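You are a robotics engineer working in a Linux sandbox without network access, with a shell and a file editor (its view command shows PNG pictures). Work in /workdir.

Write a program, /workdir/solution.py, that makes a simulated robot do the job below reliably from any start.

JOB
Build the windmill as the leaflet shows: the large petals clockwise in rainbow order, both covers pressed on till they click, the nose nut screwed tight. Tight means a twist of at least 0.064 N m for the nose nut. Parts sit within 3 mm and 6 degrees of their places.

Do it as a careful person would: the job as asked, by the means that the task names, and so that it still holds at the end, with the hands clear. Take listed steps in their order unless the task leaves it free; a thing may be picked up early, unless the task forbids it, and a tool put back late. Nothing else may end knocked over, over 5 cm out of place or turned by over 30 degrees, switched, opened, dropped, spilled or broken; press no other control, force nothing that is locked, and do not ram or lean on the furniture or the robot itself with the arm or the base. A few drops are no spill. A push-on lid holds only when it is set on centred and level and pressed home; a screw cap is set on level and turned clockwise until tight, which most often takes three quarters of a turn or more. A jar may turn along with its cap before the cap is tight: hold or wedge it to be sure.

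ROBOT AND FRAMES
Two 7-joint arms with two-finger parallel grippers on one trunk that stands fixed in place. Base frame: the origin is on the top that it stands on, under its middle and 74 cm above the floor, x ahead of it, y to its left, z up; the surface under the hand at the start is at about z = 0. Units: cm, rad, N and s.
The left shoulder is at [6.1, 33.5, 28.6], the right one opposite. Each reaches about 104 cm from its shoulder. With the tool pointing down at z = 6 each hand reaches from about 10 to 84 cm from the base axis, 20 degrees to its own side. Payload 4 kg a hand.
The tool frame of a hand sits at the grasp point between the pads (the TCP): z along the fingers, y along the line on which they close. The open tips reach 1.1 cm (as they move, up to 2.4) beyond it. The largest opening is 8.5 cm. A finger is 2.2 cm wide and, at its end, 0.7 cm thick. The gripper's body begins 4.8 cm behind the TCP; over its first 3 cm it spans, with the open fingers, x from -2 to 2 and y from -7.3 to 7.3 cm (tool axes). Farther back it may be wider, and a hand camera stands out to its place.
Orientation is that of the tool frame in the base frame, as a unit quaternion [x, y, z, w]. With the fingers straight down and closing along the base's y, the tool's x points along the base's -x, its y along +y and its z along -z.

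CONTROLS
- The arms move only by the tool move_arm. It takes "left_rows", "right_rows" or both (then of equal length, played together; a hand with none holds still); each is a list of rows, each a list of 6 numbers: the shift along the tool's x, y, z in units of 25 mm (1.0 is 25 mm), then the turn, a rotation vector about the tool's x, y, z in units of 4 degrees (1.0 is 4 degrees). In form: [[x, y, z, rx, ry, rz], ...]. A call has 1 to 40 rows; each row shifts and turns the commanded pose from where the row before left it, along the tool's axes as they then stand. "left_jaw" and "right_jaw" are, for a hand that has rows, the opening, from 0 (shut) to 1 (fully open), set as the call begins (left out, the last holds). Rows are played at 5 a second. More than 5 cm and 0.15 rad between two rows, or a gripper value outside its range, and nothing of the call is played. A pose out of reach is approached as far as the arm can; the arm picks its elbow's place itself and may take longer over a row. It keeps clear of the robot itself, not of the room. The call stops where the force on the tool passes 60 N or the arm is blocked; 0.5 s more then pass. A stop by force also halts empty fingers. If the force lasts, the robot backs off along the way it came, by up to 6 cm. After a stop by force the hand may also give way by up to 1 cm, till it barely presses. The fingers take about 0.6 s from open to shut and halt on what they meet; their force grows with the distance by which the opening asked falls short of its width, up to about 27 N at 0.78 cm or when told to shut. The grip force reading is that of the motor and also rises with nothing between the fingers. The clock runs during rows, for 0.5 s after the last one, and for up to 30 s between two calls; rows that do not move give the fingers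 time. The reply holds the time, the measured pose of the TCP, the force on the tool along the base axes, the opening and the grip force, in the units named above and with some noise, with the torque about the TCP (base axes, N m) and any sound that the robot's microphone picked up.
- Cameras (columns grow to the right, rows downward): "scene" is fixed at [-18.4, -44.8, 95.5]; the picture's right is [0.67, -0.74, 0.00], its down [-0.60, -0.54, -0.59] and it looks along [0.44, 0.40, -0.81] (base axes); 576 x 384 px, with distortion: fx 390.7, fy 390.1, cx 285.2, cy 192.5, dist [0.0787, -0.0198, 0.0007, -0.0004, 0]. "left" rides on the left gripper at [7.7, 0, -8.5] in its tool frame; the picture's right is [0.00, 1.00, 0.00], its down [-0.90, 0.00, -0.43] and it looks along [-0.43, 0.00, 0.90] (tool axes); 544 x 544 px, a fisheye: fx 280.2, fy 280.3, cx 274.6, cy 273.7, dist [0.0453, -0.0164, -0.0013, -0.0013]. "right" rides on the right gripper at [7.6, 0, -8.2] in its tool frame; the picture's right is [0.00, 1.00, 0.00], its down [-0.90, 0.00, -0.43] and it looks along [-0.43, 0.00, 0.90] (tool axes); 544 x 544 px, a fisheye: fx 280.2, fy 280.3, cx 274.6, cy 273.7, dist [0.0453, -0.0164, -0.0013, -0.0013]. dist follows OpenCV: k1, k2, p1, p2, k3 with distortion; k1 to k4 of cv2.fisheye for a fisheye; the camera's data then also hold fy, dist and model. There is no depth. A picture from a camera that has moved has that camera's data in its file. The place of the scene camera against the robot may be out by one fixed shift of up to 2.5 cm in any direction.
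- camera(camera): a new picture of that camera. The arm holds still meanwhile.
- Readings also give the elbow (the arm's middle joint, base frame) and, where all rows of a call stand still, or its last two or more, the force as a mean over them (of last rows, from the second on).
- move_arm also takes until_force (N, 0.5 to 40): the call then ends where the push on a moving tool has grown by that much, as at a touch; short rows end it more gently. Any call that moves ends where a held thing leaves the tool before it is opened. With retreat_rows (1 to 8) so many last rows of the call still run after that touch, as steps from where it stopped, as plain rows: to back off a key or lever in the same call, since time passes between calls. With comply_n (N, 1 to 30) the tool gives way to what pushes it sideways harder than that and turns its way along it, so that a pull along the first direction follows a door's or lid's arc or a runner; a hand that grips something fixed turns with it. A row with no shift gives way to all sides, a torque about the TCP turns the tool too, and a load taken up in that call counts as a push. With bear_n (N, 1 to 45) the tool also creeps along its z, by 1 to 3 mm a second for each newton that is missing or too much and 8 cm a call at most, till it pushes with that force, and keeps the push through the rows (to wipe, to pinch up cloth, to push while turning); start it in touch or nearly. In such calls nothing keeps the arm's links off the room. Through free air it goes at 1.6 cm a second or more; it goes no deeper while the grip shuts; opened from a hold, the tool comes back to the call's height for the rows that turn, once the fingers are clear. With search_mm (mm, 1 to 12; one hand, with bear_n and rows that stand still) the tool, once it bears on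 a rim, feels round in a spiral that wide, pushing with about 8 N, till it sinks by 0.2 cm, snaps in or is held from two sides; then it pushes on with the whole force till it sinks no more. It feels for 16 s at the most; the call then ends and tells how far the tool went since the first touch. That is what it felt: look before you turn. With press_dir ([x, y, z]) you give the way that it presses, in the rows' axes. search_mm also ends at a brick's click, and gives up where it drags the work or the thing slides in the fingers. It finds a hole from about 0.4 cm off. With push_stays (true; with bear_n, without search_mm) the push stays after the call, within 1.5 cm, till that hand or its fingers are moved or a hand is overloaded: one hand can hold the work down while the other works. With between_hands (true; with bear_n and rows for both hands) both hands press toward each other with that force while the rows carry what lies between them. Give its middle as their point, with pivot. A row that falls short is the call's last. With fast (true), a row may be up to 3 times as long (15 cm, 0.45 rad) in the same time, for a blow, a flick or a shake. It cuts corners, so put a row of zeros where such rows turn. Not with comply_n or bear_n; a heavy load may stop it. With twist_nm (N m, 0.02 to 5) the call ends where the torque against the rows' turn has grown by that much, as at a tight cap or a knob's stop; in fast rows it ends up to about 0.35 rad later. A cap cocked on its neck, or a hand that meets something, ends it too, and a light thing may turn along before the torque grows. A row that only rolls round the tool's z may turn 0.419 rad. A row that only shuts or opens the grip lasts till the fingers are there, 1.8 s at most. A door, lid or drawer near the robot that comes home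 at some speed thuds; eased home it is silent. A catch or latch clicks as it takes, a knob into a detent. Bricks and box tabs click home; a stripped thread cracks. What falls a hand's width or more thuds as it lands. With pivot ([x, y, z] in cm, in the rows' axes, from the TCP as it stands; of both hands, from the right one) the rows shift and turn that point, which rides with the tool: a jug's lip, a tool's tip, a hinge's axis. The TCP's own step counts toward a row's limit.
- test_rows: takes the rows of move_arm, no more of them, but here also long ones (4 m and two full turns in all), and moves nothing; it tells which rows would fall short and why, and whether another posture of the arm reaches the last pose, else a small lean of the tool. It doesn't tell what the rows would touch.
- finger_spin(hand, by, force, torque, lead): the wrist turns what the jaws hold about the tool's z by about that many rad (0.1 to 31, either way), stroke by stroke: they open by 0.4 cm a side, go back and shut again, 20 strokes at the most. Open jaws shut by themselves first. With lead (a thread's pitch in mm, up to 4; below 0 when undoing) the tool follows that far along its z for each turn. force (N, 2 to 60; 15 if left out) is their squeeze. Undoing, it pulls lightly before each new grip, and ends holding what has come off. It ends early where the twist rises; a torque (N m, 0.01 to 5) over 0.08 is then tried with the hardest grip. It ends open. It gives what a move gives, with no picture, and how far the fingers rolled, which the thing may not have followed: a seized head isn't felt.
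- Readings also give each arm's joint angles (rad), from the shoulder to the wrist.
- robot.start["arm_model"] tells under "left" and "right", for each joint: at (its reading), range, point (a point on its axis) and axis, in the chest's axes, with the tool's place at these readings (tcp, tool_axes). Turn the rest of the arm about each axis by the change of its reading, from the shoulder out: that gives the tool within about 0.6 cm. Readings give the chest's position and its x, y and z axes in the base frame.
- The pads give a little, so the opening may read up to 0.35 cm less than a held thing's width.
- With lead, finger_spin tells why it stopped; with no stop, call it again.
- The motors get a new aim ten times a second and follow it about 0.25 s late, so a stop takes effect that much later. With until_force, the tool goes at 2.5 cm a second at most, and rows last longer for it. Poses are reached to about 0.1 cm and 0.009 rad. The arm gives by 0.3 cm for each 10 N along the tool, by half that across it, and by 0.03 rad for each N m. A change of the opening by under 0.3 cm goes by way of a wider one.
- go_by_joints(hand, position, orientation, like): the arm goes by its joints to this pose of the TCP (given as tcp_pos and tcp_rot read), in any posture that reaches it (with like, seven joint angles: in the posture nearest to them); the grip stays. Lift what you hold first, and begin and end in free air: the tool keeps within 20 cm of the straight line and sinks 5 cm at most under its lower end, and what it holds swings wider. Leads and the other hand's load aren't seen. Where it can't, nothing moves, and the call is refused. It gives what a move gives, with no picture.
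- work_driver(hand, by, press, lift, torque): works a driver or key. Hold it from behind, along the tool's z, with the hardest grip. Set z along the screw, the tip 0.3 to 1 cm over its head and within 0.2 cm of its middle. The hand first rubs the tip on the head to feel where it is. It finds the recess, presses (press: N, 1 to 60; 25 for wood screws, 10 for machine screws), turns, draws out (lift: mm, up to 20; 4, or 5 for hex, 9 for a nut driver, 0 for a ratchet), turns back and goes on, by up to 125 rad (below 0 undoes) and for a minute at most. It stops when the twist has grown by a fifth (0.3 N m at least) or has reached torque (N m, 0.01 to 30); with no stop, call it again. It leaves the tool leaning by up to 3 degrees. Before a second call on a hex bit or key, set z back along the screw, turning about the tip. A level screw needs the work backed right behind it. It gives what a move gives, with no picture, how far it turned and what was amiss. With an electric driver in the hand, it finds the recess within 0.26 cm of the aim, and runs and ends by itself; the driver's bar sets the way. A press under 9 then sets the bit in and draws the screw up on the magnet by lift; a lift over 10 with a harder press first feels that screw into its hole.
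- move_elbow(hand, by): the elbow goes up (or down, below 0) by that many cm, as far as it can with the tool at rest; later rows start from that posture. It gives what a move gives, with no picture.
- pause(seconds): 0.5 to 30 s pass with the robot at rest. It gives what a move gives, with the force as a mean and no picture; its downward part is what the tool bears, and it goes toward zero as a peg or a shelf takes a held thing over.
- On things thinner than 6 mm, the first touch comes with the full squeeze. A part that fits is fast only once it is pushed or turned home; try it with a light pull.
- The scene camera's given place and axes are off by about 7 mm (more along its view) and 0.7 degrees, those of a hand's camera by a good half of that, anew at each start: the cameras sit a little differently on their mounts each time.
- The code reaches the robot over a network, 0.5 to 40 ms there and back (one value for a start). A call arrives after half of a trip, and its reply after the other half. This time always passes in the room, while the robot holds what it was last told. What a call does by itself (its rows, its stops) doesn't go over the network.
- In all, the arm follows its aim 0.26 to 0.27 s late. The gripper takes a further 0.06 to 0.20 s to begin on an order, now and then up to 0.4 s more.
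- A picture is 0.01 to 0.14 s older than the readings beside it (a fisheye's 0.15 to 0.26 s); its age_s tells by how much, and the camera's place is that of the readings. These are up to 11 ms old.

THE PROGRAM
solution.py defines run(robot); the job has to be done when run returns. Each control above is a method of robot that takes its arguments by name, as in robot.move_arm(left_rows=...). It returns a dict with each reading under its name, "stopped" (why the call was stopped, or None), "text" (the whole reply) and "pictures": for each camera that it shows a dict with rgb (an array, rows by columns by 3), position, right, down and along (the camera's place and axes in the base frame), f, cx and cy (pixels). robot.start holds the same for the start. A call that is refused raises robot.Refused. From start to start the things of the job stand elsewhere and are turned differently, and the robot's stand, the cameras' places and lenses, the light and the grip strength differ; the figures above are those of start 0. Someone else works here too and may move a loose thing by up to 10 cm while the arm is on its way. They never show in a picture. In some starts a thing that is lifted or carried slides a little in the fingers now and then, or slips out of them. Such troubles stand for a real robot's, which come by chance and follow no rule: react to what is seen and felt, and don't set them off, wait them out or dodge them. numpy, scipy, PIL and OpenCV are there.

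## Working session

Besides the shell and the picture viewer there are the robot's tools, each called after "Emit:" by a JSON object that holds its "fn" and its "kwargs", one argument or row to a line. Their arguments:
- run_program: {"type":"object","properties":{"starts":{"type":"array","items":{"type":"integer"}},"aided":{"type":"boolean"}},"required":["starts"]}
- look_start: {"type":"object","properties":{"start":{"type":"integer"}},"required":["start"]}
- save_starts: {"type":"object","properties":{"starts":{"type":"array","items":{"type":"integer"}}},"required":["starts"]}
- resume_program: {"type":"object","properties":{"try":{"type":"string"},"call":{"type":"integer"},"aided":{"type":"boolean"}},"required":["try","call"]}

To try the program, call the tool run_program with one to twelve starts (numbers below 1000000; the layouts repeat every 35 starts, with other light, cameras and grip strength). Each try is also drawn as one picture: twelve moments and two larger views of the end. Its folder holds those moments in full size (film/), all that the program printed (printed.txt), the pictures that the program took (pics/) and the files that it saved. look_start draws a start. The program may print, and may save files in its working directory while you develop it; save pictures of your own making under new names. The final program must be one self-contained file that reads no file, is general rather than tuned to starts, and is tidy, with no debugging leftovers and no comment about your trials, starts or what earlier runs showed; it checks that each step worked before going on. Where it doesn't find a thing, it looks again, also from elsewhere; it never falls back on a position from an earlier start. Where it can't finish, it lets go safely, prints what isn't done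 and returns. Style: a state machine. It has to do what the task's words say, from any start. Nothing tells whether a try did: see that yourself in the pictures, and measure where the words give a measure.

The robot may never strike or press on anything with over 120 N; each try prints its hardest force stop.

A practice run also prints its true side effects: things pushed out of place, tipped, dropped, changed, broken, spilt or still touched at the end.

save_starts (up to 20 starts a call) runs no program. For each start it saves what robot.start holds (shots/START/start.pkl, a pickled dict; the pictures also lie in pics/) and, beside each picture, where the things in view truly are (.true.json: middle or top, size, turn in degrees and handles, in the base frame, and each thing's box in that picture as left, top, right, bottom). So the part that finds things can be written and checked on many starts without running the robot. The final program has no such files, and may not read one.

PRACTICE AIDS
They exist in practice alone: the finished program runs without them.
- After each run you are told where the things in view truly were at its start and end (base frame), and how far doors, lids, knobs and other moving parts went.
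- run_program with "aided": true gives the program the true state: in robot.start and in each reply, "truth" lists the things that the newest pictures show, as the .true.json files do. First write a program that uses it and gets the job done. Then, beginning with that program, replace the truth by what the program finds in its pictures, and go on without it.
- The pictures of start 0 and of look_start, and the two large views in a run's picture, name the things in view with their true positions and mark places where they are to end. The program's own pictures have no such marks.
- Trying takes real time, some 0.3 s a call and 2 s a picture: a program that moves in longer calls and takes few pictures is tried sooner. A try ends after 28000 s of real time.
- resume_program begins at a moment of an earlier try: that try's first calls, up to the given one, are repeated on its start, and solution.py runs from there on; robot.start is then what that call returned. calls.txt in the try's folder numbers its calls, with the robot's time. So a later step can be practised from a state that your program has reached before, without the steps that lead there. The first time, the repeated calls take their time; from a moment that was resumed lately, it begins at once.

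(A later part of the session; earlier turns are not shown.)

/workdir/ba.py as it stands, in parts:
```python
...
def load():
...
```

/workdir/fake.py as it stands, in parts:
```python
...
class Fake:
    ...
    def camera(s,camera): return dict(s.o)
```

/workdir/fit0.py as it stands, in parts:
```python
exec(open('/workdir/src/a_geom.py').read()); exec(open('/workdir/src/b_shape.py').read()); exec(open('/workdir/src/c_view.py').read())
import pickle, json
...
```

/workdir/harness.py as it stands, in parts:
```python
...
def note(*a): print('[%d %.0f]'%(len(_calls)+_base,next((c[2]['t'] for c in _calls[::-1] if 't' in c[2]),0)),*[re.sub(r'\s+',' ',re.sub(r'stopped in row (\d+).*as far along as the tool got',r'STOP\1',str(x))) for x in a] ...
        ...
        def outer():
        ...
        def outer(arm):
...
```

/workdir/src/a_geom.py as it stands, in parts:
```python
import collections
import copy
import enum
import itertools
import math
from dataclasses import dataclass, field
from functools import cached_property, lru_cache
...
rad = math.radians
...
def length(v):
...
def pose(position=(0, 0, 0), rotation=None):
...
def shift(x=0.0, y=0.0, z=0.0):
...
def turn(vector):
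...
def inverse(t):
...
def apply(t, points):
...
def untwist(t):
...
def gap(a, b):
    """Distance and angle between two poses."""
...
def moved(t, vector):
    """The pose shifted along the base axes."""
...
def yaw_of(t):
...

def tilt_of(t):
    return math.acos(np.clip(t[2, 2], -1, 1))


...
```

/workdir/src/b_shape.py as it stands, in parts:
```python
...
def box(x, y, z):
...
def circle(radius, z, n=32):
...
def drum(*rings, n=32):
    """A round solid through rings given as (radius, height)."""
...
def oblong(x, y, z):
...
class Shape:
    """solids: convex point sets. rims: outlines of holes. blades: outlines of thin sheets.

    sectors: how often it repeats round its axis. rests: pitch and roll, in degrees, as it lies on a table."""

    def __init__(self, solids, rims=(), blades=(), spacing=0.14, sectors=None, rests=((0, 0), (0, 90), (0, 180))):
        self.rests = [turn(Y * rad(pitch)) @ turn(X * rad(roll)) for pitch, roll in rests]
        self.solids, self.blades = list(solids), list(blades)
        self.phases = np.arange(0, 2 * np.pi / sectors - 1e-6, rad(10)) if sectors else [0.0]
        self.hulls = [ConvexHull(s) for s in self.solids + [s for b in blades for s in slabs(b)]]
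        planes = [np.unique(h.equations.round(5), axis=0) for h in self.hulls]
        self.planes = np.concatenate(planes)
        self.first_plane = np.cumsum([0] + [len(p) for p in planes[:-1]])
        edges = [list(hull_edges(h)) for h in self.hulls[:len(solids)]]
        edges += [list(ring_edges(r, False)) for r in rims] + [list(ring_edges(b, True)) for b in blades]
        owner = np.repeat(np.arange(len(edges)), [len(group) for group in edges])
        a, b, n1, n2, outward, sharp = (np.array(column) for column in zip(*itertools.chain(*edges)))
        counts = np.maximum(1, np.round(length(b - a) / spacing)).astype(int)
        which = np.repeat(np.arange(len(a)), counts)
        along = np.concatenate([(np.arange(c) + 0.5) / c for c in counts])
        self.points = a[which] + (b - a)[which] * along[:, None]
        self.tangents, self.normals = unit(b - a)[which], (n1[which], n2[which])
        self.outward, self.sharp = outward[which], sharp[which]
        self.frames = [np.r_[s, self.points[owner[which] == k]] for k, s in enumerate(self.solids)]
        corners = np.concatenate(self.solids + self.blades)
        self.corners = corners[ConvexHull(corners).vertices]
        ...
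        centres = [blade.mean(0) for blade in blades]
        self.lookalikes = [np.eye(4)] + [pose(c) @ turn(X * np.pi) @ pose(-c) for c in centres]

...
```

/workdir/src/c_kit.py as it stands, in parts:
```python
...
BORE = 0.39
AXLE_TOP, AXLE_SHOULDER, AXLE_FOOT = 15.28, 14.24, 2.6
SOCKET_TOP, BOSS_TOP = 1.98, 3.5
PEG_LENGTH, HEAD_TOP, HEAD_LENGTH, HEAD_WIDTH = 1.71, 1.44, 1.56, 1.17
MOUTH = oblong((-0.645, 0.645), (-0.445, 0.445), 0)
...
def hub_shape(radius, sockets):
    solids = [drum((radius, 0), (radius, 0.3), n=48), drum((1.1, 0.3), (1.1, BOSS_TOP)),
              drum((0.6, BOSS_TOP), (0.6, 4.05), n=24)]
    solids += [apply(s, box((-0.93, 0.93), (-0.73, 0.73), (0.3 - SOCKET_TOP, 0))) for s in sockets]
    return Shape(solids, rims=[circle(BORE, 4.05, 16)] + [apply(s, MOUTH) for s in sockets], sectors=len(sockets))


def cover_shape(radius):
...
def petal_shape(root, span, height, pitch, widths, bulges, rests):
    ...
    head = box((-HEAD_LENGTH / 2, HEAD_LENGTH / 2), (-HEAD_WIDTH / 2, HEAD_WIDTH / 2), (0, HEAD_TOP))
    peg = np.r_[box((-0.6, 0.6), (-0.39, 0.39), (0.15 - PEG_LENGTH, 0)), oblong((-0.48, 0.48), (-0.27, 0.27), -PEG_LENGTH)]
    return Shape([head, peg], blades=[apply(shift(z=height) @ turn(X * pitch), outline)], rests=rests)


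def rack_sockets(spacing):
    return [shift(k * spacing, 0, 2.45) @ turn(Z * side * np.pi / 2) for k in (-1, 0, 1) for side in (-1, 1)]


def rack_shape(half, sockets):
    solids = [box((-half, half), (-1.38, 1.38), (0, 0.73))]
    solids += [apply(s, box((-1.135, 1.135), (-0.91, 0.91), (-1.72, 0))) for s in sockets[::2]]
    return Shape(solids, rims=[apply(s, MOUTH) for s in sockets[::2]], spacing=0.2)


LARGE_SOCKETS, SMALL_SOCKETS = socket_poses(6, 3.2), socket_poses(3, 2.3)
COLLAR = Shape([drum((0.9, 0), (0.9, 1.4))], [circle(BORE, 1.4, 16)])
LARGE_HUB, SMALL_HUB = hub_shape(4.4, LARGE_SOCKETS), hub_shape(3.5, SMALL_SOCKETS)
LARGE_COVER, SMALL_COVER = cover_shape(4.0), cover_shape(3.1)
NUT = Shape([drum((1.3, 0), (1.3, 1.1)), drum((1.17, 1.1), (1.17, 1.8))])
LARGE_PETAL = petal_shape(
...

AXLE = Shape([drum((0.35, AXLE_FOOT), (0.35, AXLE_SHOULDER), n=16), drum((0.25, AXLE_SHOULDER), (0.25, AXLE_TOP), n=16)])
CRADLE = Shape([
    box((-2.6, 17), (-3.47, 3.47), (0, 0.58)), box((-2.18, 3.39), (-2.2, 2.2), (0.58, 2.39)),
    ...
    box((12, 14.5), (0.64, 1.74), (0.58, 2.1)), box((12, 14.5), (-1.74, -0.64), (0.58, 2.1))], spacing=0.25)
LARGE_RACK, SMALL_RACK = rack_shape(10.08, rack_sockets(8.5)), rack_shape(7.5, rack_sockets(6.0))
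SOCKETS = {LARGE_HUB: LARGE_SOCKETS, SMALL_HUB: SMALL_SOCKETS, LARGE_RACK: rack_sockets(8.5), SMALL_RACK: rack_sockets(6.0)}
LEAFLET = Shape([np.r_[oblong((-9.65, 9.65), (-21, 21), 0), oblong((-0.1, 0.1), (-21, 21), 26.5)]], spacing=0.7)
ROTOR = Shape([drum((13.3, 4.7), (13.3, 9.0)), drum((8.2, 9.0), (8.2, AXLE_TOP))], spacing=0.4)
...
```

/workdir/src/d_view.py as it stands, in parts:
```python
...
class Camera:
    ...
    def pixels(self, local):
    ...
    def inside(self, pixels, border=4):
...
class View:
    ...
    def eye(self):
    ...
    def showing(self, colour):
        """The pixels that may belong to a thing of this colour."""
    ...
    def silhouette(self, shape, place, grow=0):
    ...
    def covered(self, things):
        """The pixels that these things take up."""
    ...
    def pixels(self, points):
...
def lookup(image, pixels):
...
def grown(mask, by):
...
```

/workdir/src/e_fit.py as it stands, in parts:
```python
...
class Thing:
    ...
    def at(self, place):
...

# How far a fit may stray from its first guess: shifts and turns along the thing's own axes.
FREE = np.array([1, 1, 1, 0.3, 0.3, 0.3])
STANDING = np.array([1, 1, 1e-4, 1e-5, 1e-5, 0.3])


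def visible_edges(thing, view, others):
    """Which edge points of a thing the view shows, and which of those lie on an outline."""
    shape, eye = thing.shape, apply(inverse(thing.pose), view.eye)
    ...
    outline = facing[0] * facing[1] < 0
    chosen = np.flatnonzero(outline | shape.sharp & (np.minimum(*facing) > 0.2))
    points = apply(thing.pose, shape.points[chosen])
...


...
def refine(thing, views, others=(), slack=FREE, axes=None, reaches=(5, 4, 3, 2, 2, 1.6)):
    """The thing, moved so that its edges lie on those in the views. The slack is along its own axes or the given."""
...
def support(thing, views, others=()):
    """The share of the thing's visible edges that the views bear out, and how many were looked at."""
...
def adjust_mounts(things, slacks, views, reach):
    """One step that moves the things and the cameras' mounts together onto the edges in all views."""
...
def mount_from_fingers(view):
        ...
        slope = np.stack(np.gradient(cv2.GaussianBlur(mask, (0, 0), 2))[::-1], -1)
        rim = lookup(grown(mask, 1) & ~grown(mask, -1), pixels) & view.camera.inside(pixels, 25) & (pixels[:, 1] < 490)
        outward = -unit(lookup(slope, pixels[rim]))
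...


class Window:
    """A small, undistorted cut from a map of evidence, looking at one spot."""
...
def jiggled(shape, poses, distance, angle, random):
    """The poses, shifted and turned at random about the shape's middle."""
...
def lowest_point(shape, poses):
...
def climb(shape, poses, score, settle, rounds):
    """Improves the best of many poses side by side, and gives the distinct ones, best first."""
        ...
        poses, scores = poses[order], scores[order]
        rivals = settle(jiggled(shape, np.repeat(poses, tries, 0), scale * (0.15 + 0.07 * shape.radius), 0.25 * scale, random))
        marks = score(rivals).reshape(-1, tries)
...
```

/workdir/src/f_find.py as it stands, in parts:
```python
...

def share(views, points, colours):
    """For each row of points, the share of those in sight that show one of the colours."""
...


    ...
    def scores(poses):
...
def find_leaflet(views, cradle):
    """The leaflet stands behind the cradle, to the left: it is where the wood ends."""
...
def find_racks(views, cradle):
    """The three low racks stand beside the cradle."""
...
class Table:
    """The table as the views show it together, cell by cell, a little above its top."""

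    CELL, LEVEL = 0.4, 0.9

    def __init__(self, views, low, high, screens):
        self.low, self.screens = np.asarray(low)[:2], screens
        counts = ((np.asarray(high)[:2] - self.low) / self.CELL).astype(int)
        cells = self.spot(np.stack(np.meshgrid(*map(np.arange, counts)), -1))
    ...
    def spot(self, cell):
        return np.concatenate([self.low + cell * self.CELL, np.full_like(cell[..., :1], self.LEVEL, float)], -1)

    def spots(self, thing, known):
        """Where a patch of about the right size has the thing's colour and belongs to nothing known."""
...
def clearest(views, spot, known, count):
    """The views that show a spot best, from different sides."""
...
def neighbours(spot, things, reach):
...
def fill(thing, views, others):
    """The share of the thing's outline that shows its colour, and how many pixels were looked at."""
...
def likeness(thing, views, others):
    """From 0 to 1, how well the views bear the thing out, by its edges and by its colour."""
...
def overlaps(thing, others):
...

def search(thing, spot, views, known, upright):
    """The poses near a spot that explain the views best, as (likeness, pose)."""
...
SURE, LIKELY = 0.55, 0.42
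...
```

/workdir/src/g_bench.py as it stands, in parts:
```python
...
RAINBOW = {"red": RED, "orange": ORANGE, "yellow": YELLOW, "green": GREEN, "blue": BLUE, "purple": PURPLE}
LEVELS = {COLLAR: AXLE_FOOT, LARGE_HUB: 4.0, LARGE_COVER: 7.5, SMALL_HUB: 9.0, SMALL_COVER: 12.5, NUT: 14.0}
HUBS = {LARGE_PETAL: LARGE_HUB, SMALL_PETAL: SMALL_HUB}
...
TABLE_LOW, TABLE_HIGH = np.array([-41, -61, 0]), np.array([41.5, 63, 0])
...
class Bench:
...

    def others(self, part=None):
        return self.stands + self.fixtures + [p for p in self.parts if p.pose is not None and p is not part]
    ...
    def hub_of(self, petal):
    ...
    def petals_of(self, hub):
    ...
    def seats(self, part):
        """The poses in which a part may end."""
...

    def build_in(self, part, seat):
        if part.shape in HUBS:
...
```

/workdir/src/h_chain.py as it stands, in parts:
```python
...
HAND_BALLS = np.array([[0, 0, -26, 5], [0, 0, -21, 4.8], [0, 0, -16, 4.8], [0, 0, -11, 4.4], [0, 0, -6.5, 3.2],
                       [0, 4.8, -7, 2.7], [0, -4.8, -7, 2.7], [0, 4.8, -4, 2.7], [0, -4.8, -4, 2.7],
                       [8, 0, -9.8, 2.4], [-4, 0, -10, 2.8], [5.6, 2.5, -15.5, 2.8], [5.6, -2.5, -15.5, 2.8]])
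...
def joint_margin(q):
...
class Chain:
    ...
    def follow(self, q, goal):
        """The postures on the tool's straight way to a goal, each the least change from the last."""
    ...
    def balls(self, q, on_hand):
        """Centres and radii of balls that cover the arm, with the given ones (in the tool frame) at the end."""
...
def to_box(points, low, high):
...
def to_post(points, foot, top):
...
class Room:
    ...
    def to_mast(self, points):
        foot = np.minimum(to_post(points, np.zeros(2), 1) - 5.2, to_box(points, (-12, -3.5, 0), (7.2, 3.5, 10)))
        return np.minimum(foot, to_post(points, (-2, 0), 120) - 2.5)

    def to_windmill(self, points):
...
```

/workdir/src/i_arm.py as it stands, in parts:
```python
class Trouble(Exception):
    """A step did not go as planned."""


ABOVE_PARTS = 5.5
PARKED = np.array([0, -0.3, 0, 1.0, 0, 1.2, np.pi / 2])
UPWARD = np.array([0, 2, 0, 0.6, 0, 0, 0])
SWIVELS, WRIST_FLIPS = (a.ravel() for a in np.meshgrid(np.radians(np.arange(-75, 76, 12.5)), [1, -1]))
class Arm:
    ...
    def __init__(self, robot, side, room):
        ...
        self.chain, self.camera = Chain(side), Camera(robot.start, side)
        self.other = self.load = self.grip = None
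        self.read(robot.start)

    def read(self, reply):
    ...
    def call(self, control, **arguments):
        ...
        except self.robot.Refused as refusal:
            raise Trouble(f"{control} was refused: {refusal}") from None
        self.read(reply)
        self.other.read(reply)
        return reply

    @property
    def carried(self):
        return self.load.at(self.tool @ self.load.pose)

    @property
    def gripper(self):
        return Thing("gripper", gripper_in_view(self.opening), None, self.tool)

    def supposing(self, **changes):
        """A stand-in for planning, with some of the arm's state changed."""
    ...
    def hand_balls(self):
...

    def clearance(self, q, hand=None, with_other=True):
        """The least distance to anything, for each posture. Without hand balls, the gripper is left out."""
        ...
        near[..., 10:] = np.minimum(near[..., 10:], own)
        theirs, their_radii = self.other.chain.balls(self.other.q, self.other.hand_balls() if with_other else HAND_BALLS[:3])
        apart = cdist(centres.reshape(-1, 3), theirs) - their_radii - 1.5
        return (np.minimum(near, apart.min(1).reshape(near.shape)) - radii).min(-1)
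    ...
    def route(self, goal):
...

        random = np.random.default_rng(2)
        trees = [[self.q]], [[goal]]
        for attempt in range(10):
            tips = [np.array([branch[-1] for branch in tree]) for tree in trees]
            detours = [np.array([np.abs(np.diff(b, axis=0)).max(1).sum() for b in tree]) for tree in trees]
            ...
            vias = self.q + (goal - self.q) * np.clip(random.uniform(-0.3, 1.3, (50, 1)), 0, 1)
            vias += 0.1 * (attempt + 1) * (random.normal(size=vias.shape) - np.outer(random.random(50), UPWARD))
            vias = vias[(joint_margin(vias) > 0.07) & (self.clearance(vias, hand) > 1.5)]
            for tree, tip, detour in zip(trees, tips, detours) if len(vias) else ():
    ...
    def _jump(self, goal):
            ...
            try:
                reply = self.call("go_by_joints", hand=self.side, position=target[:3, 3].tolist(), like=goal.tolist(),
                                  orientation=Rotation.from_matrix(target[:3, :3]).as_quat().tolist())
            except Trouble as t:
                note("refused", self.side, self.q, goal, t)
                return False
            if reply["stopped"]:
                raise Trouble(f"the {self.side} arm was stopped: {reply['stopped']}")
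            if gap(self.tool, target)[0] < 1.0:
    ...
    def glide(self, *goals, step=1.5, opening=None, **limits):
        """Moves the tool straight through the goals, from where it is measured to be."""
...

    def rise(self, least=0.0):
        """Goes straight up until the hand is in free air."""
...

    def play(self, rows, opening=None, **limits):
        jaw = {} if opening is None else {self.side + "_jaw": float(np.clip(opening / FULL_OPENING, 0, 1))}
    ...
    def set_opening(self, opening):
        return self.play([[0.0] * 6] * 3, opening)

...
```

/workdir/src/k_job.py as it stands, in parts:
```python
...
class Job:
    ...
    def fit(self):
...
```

```bash
cd /workdir && cp -r src tmp/src_draft && cat > tmp/p1.py <<'E'
import re
def sub(f,a,b,n=1):
    s=open(f).read(); assert s.count(a)>=1,(f,a); assert n!=1 or s.count(a)==1,(f,a,s.count(a)); open(f,'w').write(s.replace(a,b))
# kit
f='src/c_kit.py'
sub(f,'''def rack_sockets(spacing):
    return [shift(k * spacing, 0, 2.45) @ turn(Z * side * np.pi / 2) for k in (-1, 0, 1) for side in (-1, 1)]


def rack_shape(half, sockets):
    solids = [box((-half, half), (-1.38, 1.38), (0, 0.73))]
    solids += [apply(s, box((-1.135, 1.135), (-0.91, 0.91), (-1.72, 0))) for s in sockets[::2]]
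    return Shape(solids, rims=[apply(s, MOUTH) for s in sockets[::2]], spacing=0.2)
''','''def rack_shape(half, spacing):
    sockets = [shift(k * spacing, 0, 2.45) @ turn(Z * np.pi / 2) for k in (-1, 0, 1)]
    solids = [box((-half, half), (-1.38, 1.38), (0, 0.73))]
    solids += [apply(s, box((-1.135, 1.135), (-0.91, 0.91), (-1.72, 0))) for s in sockets]
    return Shape(solids, rims=[apply(s, MOUTH) for s in sockets], spacing=0.2)
''')
sub(f,'''LARGE_RACK, SMALL_RACK = rack_shape(10.08, rack_sockets(8.5)), rack_shape(7.5, rack_sockets(6.0))
SOCKETS = {LARGE_HUB: LARGE_SOCKETS, SMALL_HUB: SMALL_SOCKETS, LARGE_RACK: rack_sockets(8.5), SMALL_RACK: rack_sockets(6.0)}
''','''LARGE_RACK, SMALL_RACK = rack_shape(10.08, 8.5), rack_shape(7.5, 6.0)
''')
sub(f,'''LARGE_COVER, SMALL_COVER = cover_shape(4.0), cover_shape(3.1)
''','''SOCKETS = {LARGE_HUB: LARGE_SOCKETS, SMALL_HUB: SMALL_SOCKETS}
COVERS = LARGE_COVER, SMALL_COVER = cover_shape(4.0), cover_shape(3.1)
''')
sub(f,'SOCKET_TOP, BOSS_TOP = 1.98, 3.5','SOCKET_TOP, BOSS_TOP, SPIGOT_TOP = 1.98, 3.5, 4.05')
sub(f,'drum((0.6, BOSS_TOP), (0.6, 4.05), n=24)]','drum((0.6, BOSS_TOP), (0.6, SPIGOT_TOP), n=24)]')
sub(f,'''    return Shape(solids, rims=[circle(BORE, 4.05, 16)] + [apply(s, MOUTH) for s in sockets], sectors=len(sockets))''',
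'''    rims = [circle(BORE, SPIGOT_TOP, 16)] + [apply(s, MOUTH) for s in sockets]
    return Shape(solids, rims, sectors=len(sockets))''')
sub(f,'''    peg = np.r_[box((-0.6, 0.6), (-0.39, 0.39), (0.15 - PEG_LENGTH, 0)), oblong((-0.48, 0.48), (-0.27, 0.27), -PEG_LENGTH)]''',
'''    peg = np.r_[box((-0.6, 0.6), (-0.39, 0.39), (0.15 - PEG_LENGTH, 0)),
                oblong((-0.48, 0.48), (-0.27, 0.27), -PEG_LENGTH)]''')
sub(f,'''AXLE = Shape([drum((0.35, AXLE_FOOT), (0.35, AXLE_SHOULDER), n=16), drum((0.25, AXLE_SHOULDER), (0.25, AXLE_TOP), n=16)])''',
'''AXLE = Shape([drum((0.35, AXLE_FOOT), (0.35, AXLE_SHOULDER), n=16),
              drum((0.25, AXLE_SHOULDER), (0.25, AXLE_TOP), n=16)])''')
# shape
f='src/b_shape.py'
sub(f,'self.lookalikes = [np.eye(4)] + [pose(c)','self.lookalikes = [pose(c)')
sub(f,'''    sectors: how often it repeats round its axis. rests: pitch and roll, in degrees, as it lies on a table."""''',
'''    sectors: how often it repeats round its axis. rests: pitch and roll, in degrees, as it lies on a table.
    Its lookalikes are the turns that leave a blade's outline as it is."""''')
# fit
f='src/e_fit.py'
sub(f,'''    chosen = np.flatnonzero(outline | shape.sharp & (np.minimum(*facing) > 0.2))''',
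'''    edge_on = shape.sharp & (np.abs(facing).sum(0) < 0.2)
    chosen = np.flatnonzero(outline & ~edge_on | shape.sharp & (np.minimum(*facing) > 0.2))''')
sub(f,'''        rivals = settle(jiggled(shape, np.repeat(poses, tries, 0), scale * (0.15 + 0.07 * shape.radius), 0.25 * scale, random))''',
'''        distance, angle = scale * (0.15 + 0.07 * shape.radius), 0.25 * scale
        rivals = settle(jiggled(shape, np.repeat(poses, tries, 0), distance, angle, random))''')
sub(f,'''        rim = lookup(grown(mask, 1) & ~grown(mask, -1), pixels) & view.camera.inside(pixels, 25) & (pixels[:, 1] < 490)''',
'''        rim = lookup(grown(mask, 1) & ~grown(mask, -1), pixels) & view.camera.inside(pixels, 25) & (pixels[:, 1] < 490)''')
# find
f='src/f_find.py'
sub(f,'''    """The table as the views show it together, cell by cell, a little above its top."""

    CELL, LEVEL = 0.4, 0.9

    def __init__(self, views, low, high, screens):
        self.low, self.screens = np.asarray(low)[:2], screens
''','''    """What the views show together at one level above the table, cell by cell."""

    CELL = 0.4

    def __init__(self, views, low, high, level, screens):
        self.low, self.level, self.screens = np.asarray(low)[:2], level, screens
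''')
sub(f,'np.full_like(cell[..., :1], self.LEVEL, float)','np.full_like(cell[..., :1], self.level, float)')
s=open(f).read()
i=s.index('def search(thing')
s=s[:i]+'''def silhouette_score(thing, spot, views, screens):
    """A function that tells for many poses near a spot how well they cover what has the thing's colour."""
    windows = []
    for view in views:
        evidence = np.where(view.showing(thing.colour), 1.0, np.where(view.colours == WOOD, -1.0, -0.6))
        evidence[view.blind | view.covered(screens)] = -0.05
        windows.append(Window(view, evidence.astype(np.float32), spot, 1.5 * thing.shape.radius + 2))
    return lambda poses: sum(window.scores(thing.shape, poses) for window in windows)


def search(thing, spot, views, known, upright):
    """The poses near a spot that explain the views best, as (likeness, pose)."""
    shape, random, raised = thing.shape, np.random.default_rng(3), spot[2] > LYING
    covering = silhouette_score(thing, spot, views, [k for k in known if k.colour == thing.colour])

    def score(poses):
        return covering(poses) * (1 if raised else 1 - 0.02 * lowest_point(shape, poses))

    def settle(poses, ceiling=2.6):
        if upright:
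            return np.array([shift(*p[:2, 3]) for p in poses])
        lowest = lowest_point(shape, poses)
        poses[:, 2, 3] += np.clip(lowest, 0, AXLE_TOP if raised else ceiling) - lowest
        return poses

    turns = np.array([(turn(Z * rad(a)) @ rest)[:3, :3] for rest in shape.rests for a in range(0, 360, 12)])
    any_turns = Rotation.random(1200, random).as_matrix()
    turns = turns[:1].repeat(200, 0) if upright else np.r_[turns.repeat(6, 0), any_turns]
    poses = np.array([pose(spot - r @ shape.middle, r) for r in turns])
    poses[:, :3, 3] += random.normal(size=(len(poses), 3)) * (0.2 + 0.1 * shape.radius)
    rounds = [(120, 10, 1), (60, 15, 1), (40, 20, 0.6), (25, 25, 0.4), (20, 25, 0.2)]
    poses = climb(shape, settle(poses, 0), score, settle, rounds[3:] if upright else rounds)
    near = neighbours(spot, known, shape.radius + 8)
    if fill(thing.at(poses[0]), views, near)[0] < 0.6:
        return []
    variants = [poses[0] @ turn(Z * a) for a in shape.phases] + [poses[0] @ flip for flip in shape.lookalikes]
    if not upright:
        variants += poses[1:3]
    fits = [refine(thing.at(p), views, near, STANDING if upright else FREE) for p in variants]
    return [(likeness(fit, views, near), fit.pose) for fit in fits if not overlaps(fit, near)]


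def find(thing, table, views, known):
    """The pose in which the thing lies at a level, or None. On the table, round things are first tried upright."""
    found = []
    for upright in (False,) if thing.shape.blades or table.level > LYING else (True, False):
        handicap = 0.1 if found else 0.0
        for spot in table.spots(thing, known):
            chosen = clearest(views, spot, table.screens, 3)
            if len(chosen) > 1:
                found += [(mark - handicap, place) for mark, place in search(thing, spot, chosen, known, upright)]
        found = sorted((pair for pair in found if pair[0] > LIKELY), key=lambda pair: -pair[0])
        if found and found[0][0] > SURE:
            break
    return found[0][1] if found else None


def find_in_hand(load, pads, views, others):
    """A held thing that has slid or swung between the pads."""
    steps, swings = np.linspace(-1.2, 1.2, 9), np.linspace(-0.9, 0.9, 13)
    poses = np.array([shift(x, 0, z) @ turn(Y * a) for x in steps for z in steps for a in swings])
    poses = pads @ poses @ inverse(pads) @ load.pose
    screens = [t for t in others if t.colour in (None, load.colour)]
    best = poses[np.argsort(-silhouette_score(load, load.middle, views, screens)(poses))[:4]]
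    fits = [refine(load.at(p), views, others, SLIPPED, pads) for p in (load.pose, *best)]
    return max(fits, key=lambda fit: likeness(fit, views, others))
'''
s=s.replace('''def share(views''','''SURE, LIKELY, DOUBTFUL = 0.55, 0.42, 0.3
LYING = 0.9


def share(views''',1)
open(f,'w').write(s)
f='src/e_fit.py'
sub(f,'''STANDING = np.array([1, 1, 1e-4, 1e-5, 1e-5, 0.3])
''','''STANDING = np.array([1, 1, 1e-4, 1e-5, 1e-5, 0.3])
SPINNING = np.array([0.02, 0.02, 0.03, 0.002, 0.002, 0.3])
HELD = np.array([0.2, 0.03, 0.008, 0.01, 0.1, 0.01])
SLIPPED = np.array([0.6, 0.06, 0.6, 0.05, 0.3, 0.05])
''')
sub(f,"# How far a fit may stray from its first guess: shifts and turns along the thing's own axes.","# How far a fit may stray from its first guess: three shifts and three turns.")

# bench
f='src/g_bench.py'
sub(f,'LARGE_COVER: 7.5, SMALL_HUB: 9.0, SMALL_COVER: 12.5, NUT: 14.0}','LARGE_COVER: 7.53, SMALL_HUB: 9.06, SMALL_COVER: 12.6, NUT: 14.3}')
s=open(f).read()
i=s.index('    def build_in(')
s=s[:i]+'''    def off_seat(self, part):
        """The seat that a part is nearest to, with its distance from it sideways and upward, and its lean."""
        seat = min(self.seats(part), key=lambda s: sum(gap(s, part.pose)))
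        away = (part.pose - seat)[:3, 3]
        lean = gap(seat, part.pose)[1] if part.shape.blades else tilt_of(part.pose)
        return seat, length(away[:2]), away[2], lean

    def build_in(self, part, seat):
        if part.shape in HUBS:
            hub = self.hub_of(part)
            self.sockets[part] = int(np.argmin([gap(hub.pose @ s, seat)[0] for s in SOCKETS[hub.shape]]))
        part.pose = seat
        self.built.append(part)

    def lose(self, part, spot=None):
        self.last_seen[part] = part.middle if spot is None else spot
        part.pose = None
        if part in self.built:
            self.built.remove(part)

    def calibrate(self, cradle, views):
        """Places the fixed things, and with them the cameras on their mounts."""
        cradle = refine(cradle, views, slack=STANDING)
        self.axle, self.leaflet = Thing("axle", AXLE, None, cradle.pose), find_leaflet(views, cradle)
        self.fixtures = [cradle, self.axle, self.leaflet, *find_racks(views, cradle)]
        for reach in (5, 4, 3, 2, 1.6):
            adjust_mounts(self.fixtures, [STANDING] * len(self.fixtures), views, reach)

    def find_parts(self, views):
        """Looks for the lost parts all over the table, then on the windmill: coloured ones first, big before small."""
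        screens, span = [self.leaflet] + self.stands, np.array([16, 16, 0])
        regions = [(TABLE_LOW, TABLE_HIGH, LYING, screens + self.built)]
        regions += [(-span, span, level, screens) for level in (4, 7, 10, 13, 16)]
        for low, high, level, hiding in regions:
            table = Table(views, self.foot + low, self.foot + high, level, hiding) if self.lost else None
            for part in sorted(self.lost, key=lambda p: (p.colour in (WHITE, BLACK), -p.shape.radius)):
                self.place(part, find(part, table, views, self.others(part)))
                for view in views if part.pose is not None else ():
                    self.remember(part, view, [])

    def place(self, part, where):
        if part.shape is COLLAR and where is not None and where[2, 2] < 0:
            where = where @ pose(2 * COLLAR.middle) @ turn(X * np.pi)
        part.pose, self.sightings[part] = where, []

    def remember(self, part, view, screens):
        """Keeps the few best views of a part where it lies. Tells whether this one speaks against its place."""
        whole = view.silhouette(part.shape, part.pose, -1).sum()
        others = self.others(part) + screens
        matching, shown = fill(part, [view], others)
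        if shown < max(0.6 * whole, 40):
            return False
        if matching > 0.8:
            self.sightings[part] = clearest(self.sightings[part] + [view], part.middle, [], 4)
        return matching < 0.55 and support(Thing(part.name, part.shape, None, part.pose), [view], others)[0] < 0.45

    def notice(self, view, screens):
        """Gives up the loose parts that the view does not show where they were."""
        for part in self.loose:
            if length(part.middle - view.eye) < 45 and self.remember(part, view, screens):
                self.lose(part)

    def confirm(self, part, views):
        """Corrects a loose part's pose by views from near by, or gives it up if they do not show it there."""
        others = self.near(part)
        if not part.shape.blades and tilt_of(part.pose) < 0.02 and part.pose[2, 3] < 0.05:
            seen = refine(part, views, others, STANDING)
        else:
            close = refine(part, views, others)
            firm = refine(close, views + [v for v in self.sightings[part] if v not in views], others)
            seen = firm if likeness(firm, views, others) > likeness(close, views, others) - 0.12 else close
        note("confirm", "%.2f" % likeness(seen, views, others), support(seen, views, others)[1], untwist(inverse(part.pose) @ seen.pose).round(2))  #D
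        if likeness(seen, views, others) < DOUBTFUL or gap(seen.pose, part.pose)[0] > 0.6:
            self.lose(part)
        else:
            part.pose = seen.pose if part.shape.blades else with_yaw_of(seen.pose, part.pose)

    def follow_hub(self, hub, views, screens):
        """Finds how far a hub has turned on the axle, and its petals with it."""
        petals, count = self.petals_of(hub), len(SOCKETS[hub.shape])
        others = self.near(hub) + screens
        fits = [refine(hub, views, others, SPINNING)]
        if likeness(fits[0], views, others) < SURE:
            yaws = np.arange(-np.pi / count, np.pi / count, rad(8))
            fits += [refine(hub.at(hub.pose @ turn(Z * yaw)), views, others, SPINNING) for yaw in yaws]
        marks = [likeness(fit, views, others) for fit in fits]
        if max(marks) < DOUBTFUL:
            note("hub not seen", np.round(max(marks), 2))  #D
            return
        yaws = yaw_of(fits[np.argmax(marks)].pose) - yaw_of(hub.pose) + 2 * np.pi / count * np.arange(count)
        changes = [hub.pose @ turn(Z * yaw) @ inverse(hub.pose) for yaw in yaws]
        fills = np.array([sum(fill(p.at(change @ p.pose), views, screens)[0] for p in petals) for change in changes])
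        change = changes[np.argmax(fills + 0.25 * len(petals) * (np.arange(count) == 0))]
        note("hub", np.round(max(marks), 2), np.round(yaw_of(change), 3), fills.round(1))  #D
        for thing in [hub] + petals:
            thing.pose = change @ thing.pose

    def is_seated(self, part, views, tolerance):
        """Whether the views show a part in its seat; None if they show too little of it."""
        others = self.near(part)
        seen = refine(part, views, others, FREE / 3)
        away = (seen.pose - part.pose)[:3, 3]
        note("seated?", part.name, "%.2f" % likeness(seen, views, others), support(seen, views, others)[1], away.round(2), untwist(inverse(part.pose) @ seen.pose)[3:].round(2))  #D
        if support(seen, views, others)[1] < 25:
            return None
        return likeness(seen, views, others) > DOUBTFUL and length(away[:2]) < 0.45 and away[2] < tolerance
'''
s=s.replace('''    def others(self''','''    @property
    def lost(self):
        return [p for p in self.parts if p.pose is None]

    @property
    def waiting(self):
        return [p for p in self.parts if p not in self.built]

    def others(self''',1)
open(f,'w').write(s)
sub('src/a_geom.py','''def tilt_of(t):''','''def with_yaw_of(t, other):
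    """The pose, turned about its own z to agree best with another."""
    return t @ turn(Z * yaw_of(inverse(t) @ other))


def tilt_of(t):''')
sub('src/a_geom.py','''import copy
''','''import contextlib
import copy
''')
sub('src/a_geom.py','import dataclass, field','import dataclass')
# room
f='src/h_chain.py'
sub(f,'''        foot = np.minimum(to_post(points, np.zeros(2), 1) - 5.2, to_box(points, (-12, -3.5, 0), (7.2, 3.5, 10)))
        return np.minimum(foot, to_post(points, (-2, 0), 120) - 2.5)
''','''        """The mast counts as a wall from its place backward, so that no arm reaches round behind it."""
        foot = np.minimum(to_post(points, np.zeros(2), 1) - 5.2, to_box(points, (-12, -3.5, 0), (7.2, 3.5, 10)))
        return np.minimum(foot, to_box(points, (-99, 0, 0), (-2, 0, 120)) - 2.5)

    def to_table_edge(self, points):
        return np.minimum(points - self.axle - TABLE_LOW, self.axle + TABLE_HIGH - points)[..., :2].min(-1)
''')
# arm
f='src/i_arm.py'
sub(f,'''ABOVE_PARTS = 5.5
''','''ABOVE_PARTS = 5.5
EMPTY = 0.07
''')
sub(f,'''        self.other = self.load = self.grip = None
''','''        self.other = self.load = self.grip = None
        self.heard, self.random = "", np.random.default_rng(2)
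''')
sub(f,'''        self.other.read(reply)
        return reply
''','''        self.other.read(reply)
        self.heard += reply.get("heard") or ""
        if self.has_dropped or self.other.has_dropped:
            raise Trouble("it has slipped out of the fingers")
        return reply

    @property
    def has_dropped(self):
        return self.load is not None and self.opening < EMPTY
''')
sub(f,'''        theirs, their_radii = self.other.chain.balls(self.other.q, self.other.hand_balls() if with_other else HAND_BALLS[:3])
''','''        if self.load and hand is not None:
            near[..., -1] = np.minimum(near[..., -1], self.room.to_table_edge(centres[..., -1, :]) + radii[-1])
        theirs, their_radii = self.other.chain.balls(self.other.q, self.other.hand_balls())
''')
sub(f,'def clearance(self, q, hand=None, with_other=True):','def clearance(self, q, hand=None):')
sub(f,'''        random = np.random.default_rng(2)
        trees = [[self.q]], [[goal]]
        for attempt in range(10):
''','''        random, trees = self.random, ([[self.q]], [[goal]])
        for attempt in range(13):
''')
sub(f,'''            vias += 0.1 * (attempt + 1) * (random.normal(size=vias.shape) - np.outer(random.random(50), UPWARD))
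''','''            vias += 0.1 * min(attempt + 1, 8) * (random.normal(size=vias.shape) - np.outer(random.random(50), UPWARD))
''')
sub(f,'''            try:
                reply = self.call("go_by_joints", hand=self.side, position=target[:3, 3].tolist(), like=goal.tolist(),
                                  orientation=Rotation.from_matrix(target[:3, :3]).as_quat().tolist())
            except Trouble as t:
                note("refused", self.side, self.q, goal, t)
                return False
''','''            try:
                reply = self.call("go_by_joints", hand=self.side, position=target[:3, 3].tolist(), like=goal.tolist(),
                                  orientation=Rotation.from_matrix(target[:3, :3]).as_quat().tolist())
            except Refusal:
                note("refused", self.side, self.q, goal)  #D
                return False
''')
sub(f,'''            raise Trouble(f"{control} was refused: {refusal}") from None''','''            raise Refusal(refusal) from None''')
sub(f,'''    """A step did not go as planned."""
''','''    """A step did not go as planned."""


class Refusal(Trouble):
    """The robot turned a call down."""
''')
s=open(f).read()
i=s.index('    def rise('); j=s.index('    def play(')
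s=s[:i]+'''    def lower(self, by, force, step=0.15):
        """Goes straight down; tells whether it met something."""
        return bool(self.glide(moved(self.tool, -by * Z), step=step, until_force=force)["stopped"])

    def ease(self):
        """Goes up till the hand no longer presses."""
        for _ in range(10):
            if self.force[2] < 3.5:
                break
            row = np.r_[self.tool[2, :3] * min(self.force[2] / 25, 0.6) / 2.5, 0, 0, 0]
            self.play([row.tolist()] + [STILL] * 2)

    def rub(self):
        """Makes two small circles while pressing lightly."""
        ring = [moved(self.tool, point) for point in circle(0.15, -0.35, 8)]
        self.glide(*ring, *ring[::-1], moved(self.tool, -0.35 * Z))
        self.ease()

    def rise(self, least=0.0):
        """Goes straight up until the hand is in free air, or as near to that as it can get."""
        trail, floor = [self.q], min(self.clearance(self.q), 0) - 0.5
        for height in range(1, 21):
            q = self.chain.follow(trail[-1], moved(self.tool, height * Z))[-1]
            if joint_margin(q) < 0.03 or self.clearance(q) < floor:
                break
            trail.append(q)
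        clear = self.clearance(np.array(trail), self.hand_balls())
        height = max(np.argmax(clear >= min(0.5, clear.max() - 0.2)), min(least, len(trail) - 1))
        goal = moved(self.tool, height * Z)
        if height and self.glide(moved(self.tool, min(height, 2) * Z), until_force=15)["stopped"]:
            raise Trouble(f"the {self.side} hand is held back")
        if height > 2:
            self.glide(goal)

'''+s[j:]
s=s.replace("self.play([[0.0] * 6] * 3, opening)","self.play([STILL] * 3, opening)").replace("EMPTY = 0.07\n","EMPTY = 0.07\nSTILL = [0.0] * 6\n")
open(f,'w').write(s)
E
python3 tmp/p1.py && awk 'length>120 && !/#D/ {print FILENAME": "FNR": "length}' src/*.py
```

```text
src/j_plan.py: 245: 125
src/j_plan.py: 265: 123
src/j_plan.py: 275: 123
src/k_job.py: 110: 141
src/k_job.py: 168: 155
src/k_job.py: 190: 162
src/k_job.py: 196: 127
src/k_job.py: 229: 138
src/k_job.py: 275: 142
src/k_job.py: 304: 126
src/k_job.py: 316: 147
src/k_job.py: 322: 129
src/k_job.py: 331: 155
src/k_job.py: 333: 144
src/k_job.py: 340: 169
src/k_job.py: 351: 133
src/k_job.py: 365: 123
```

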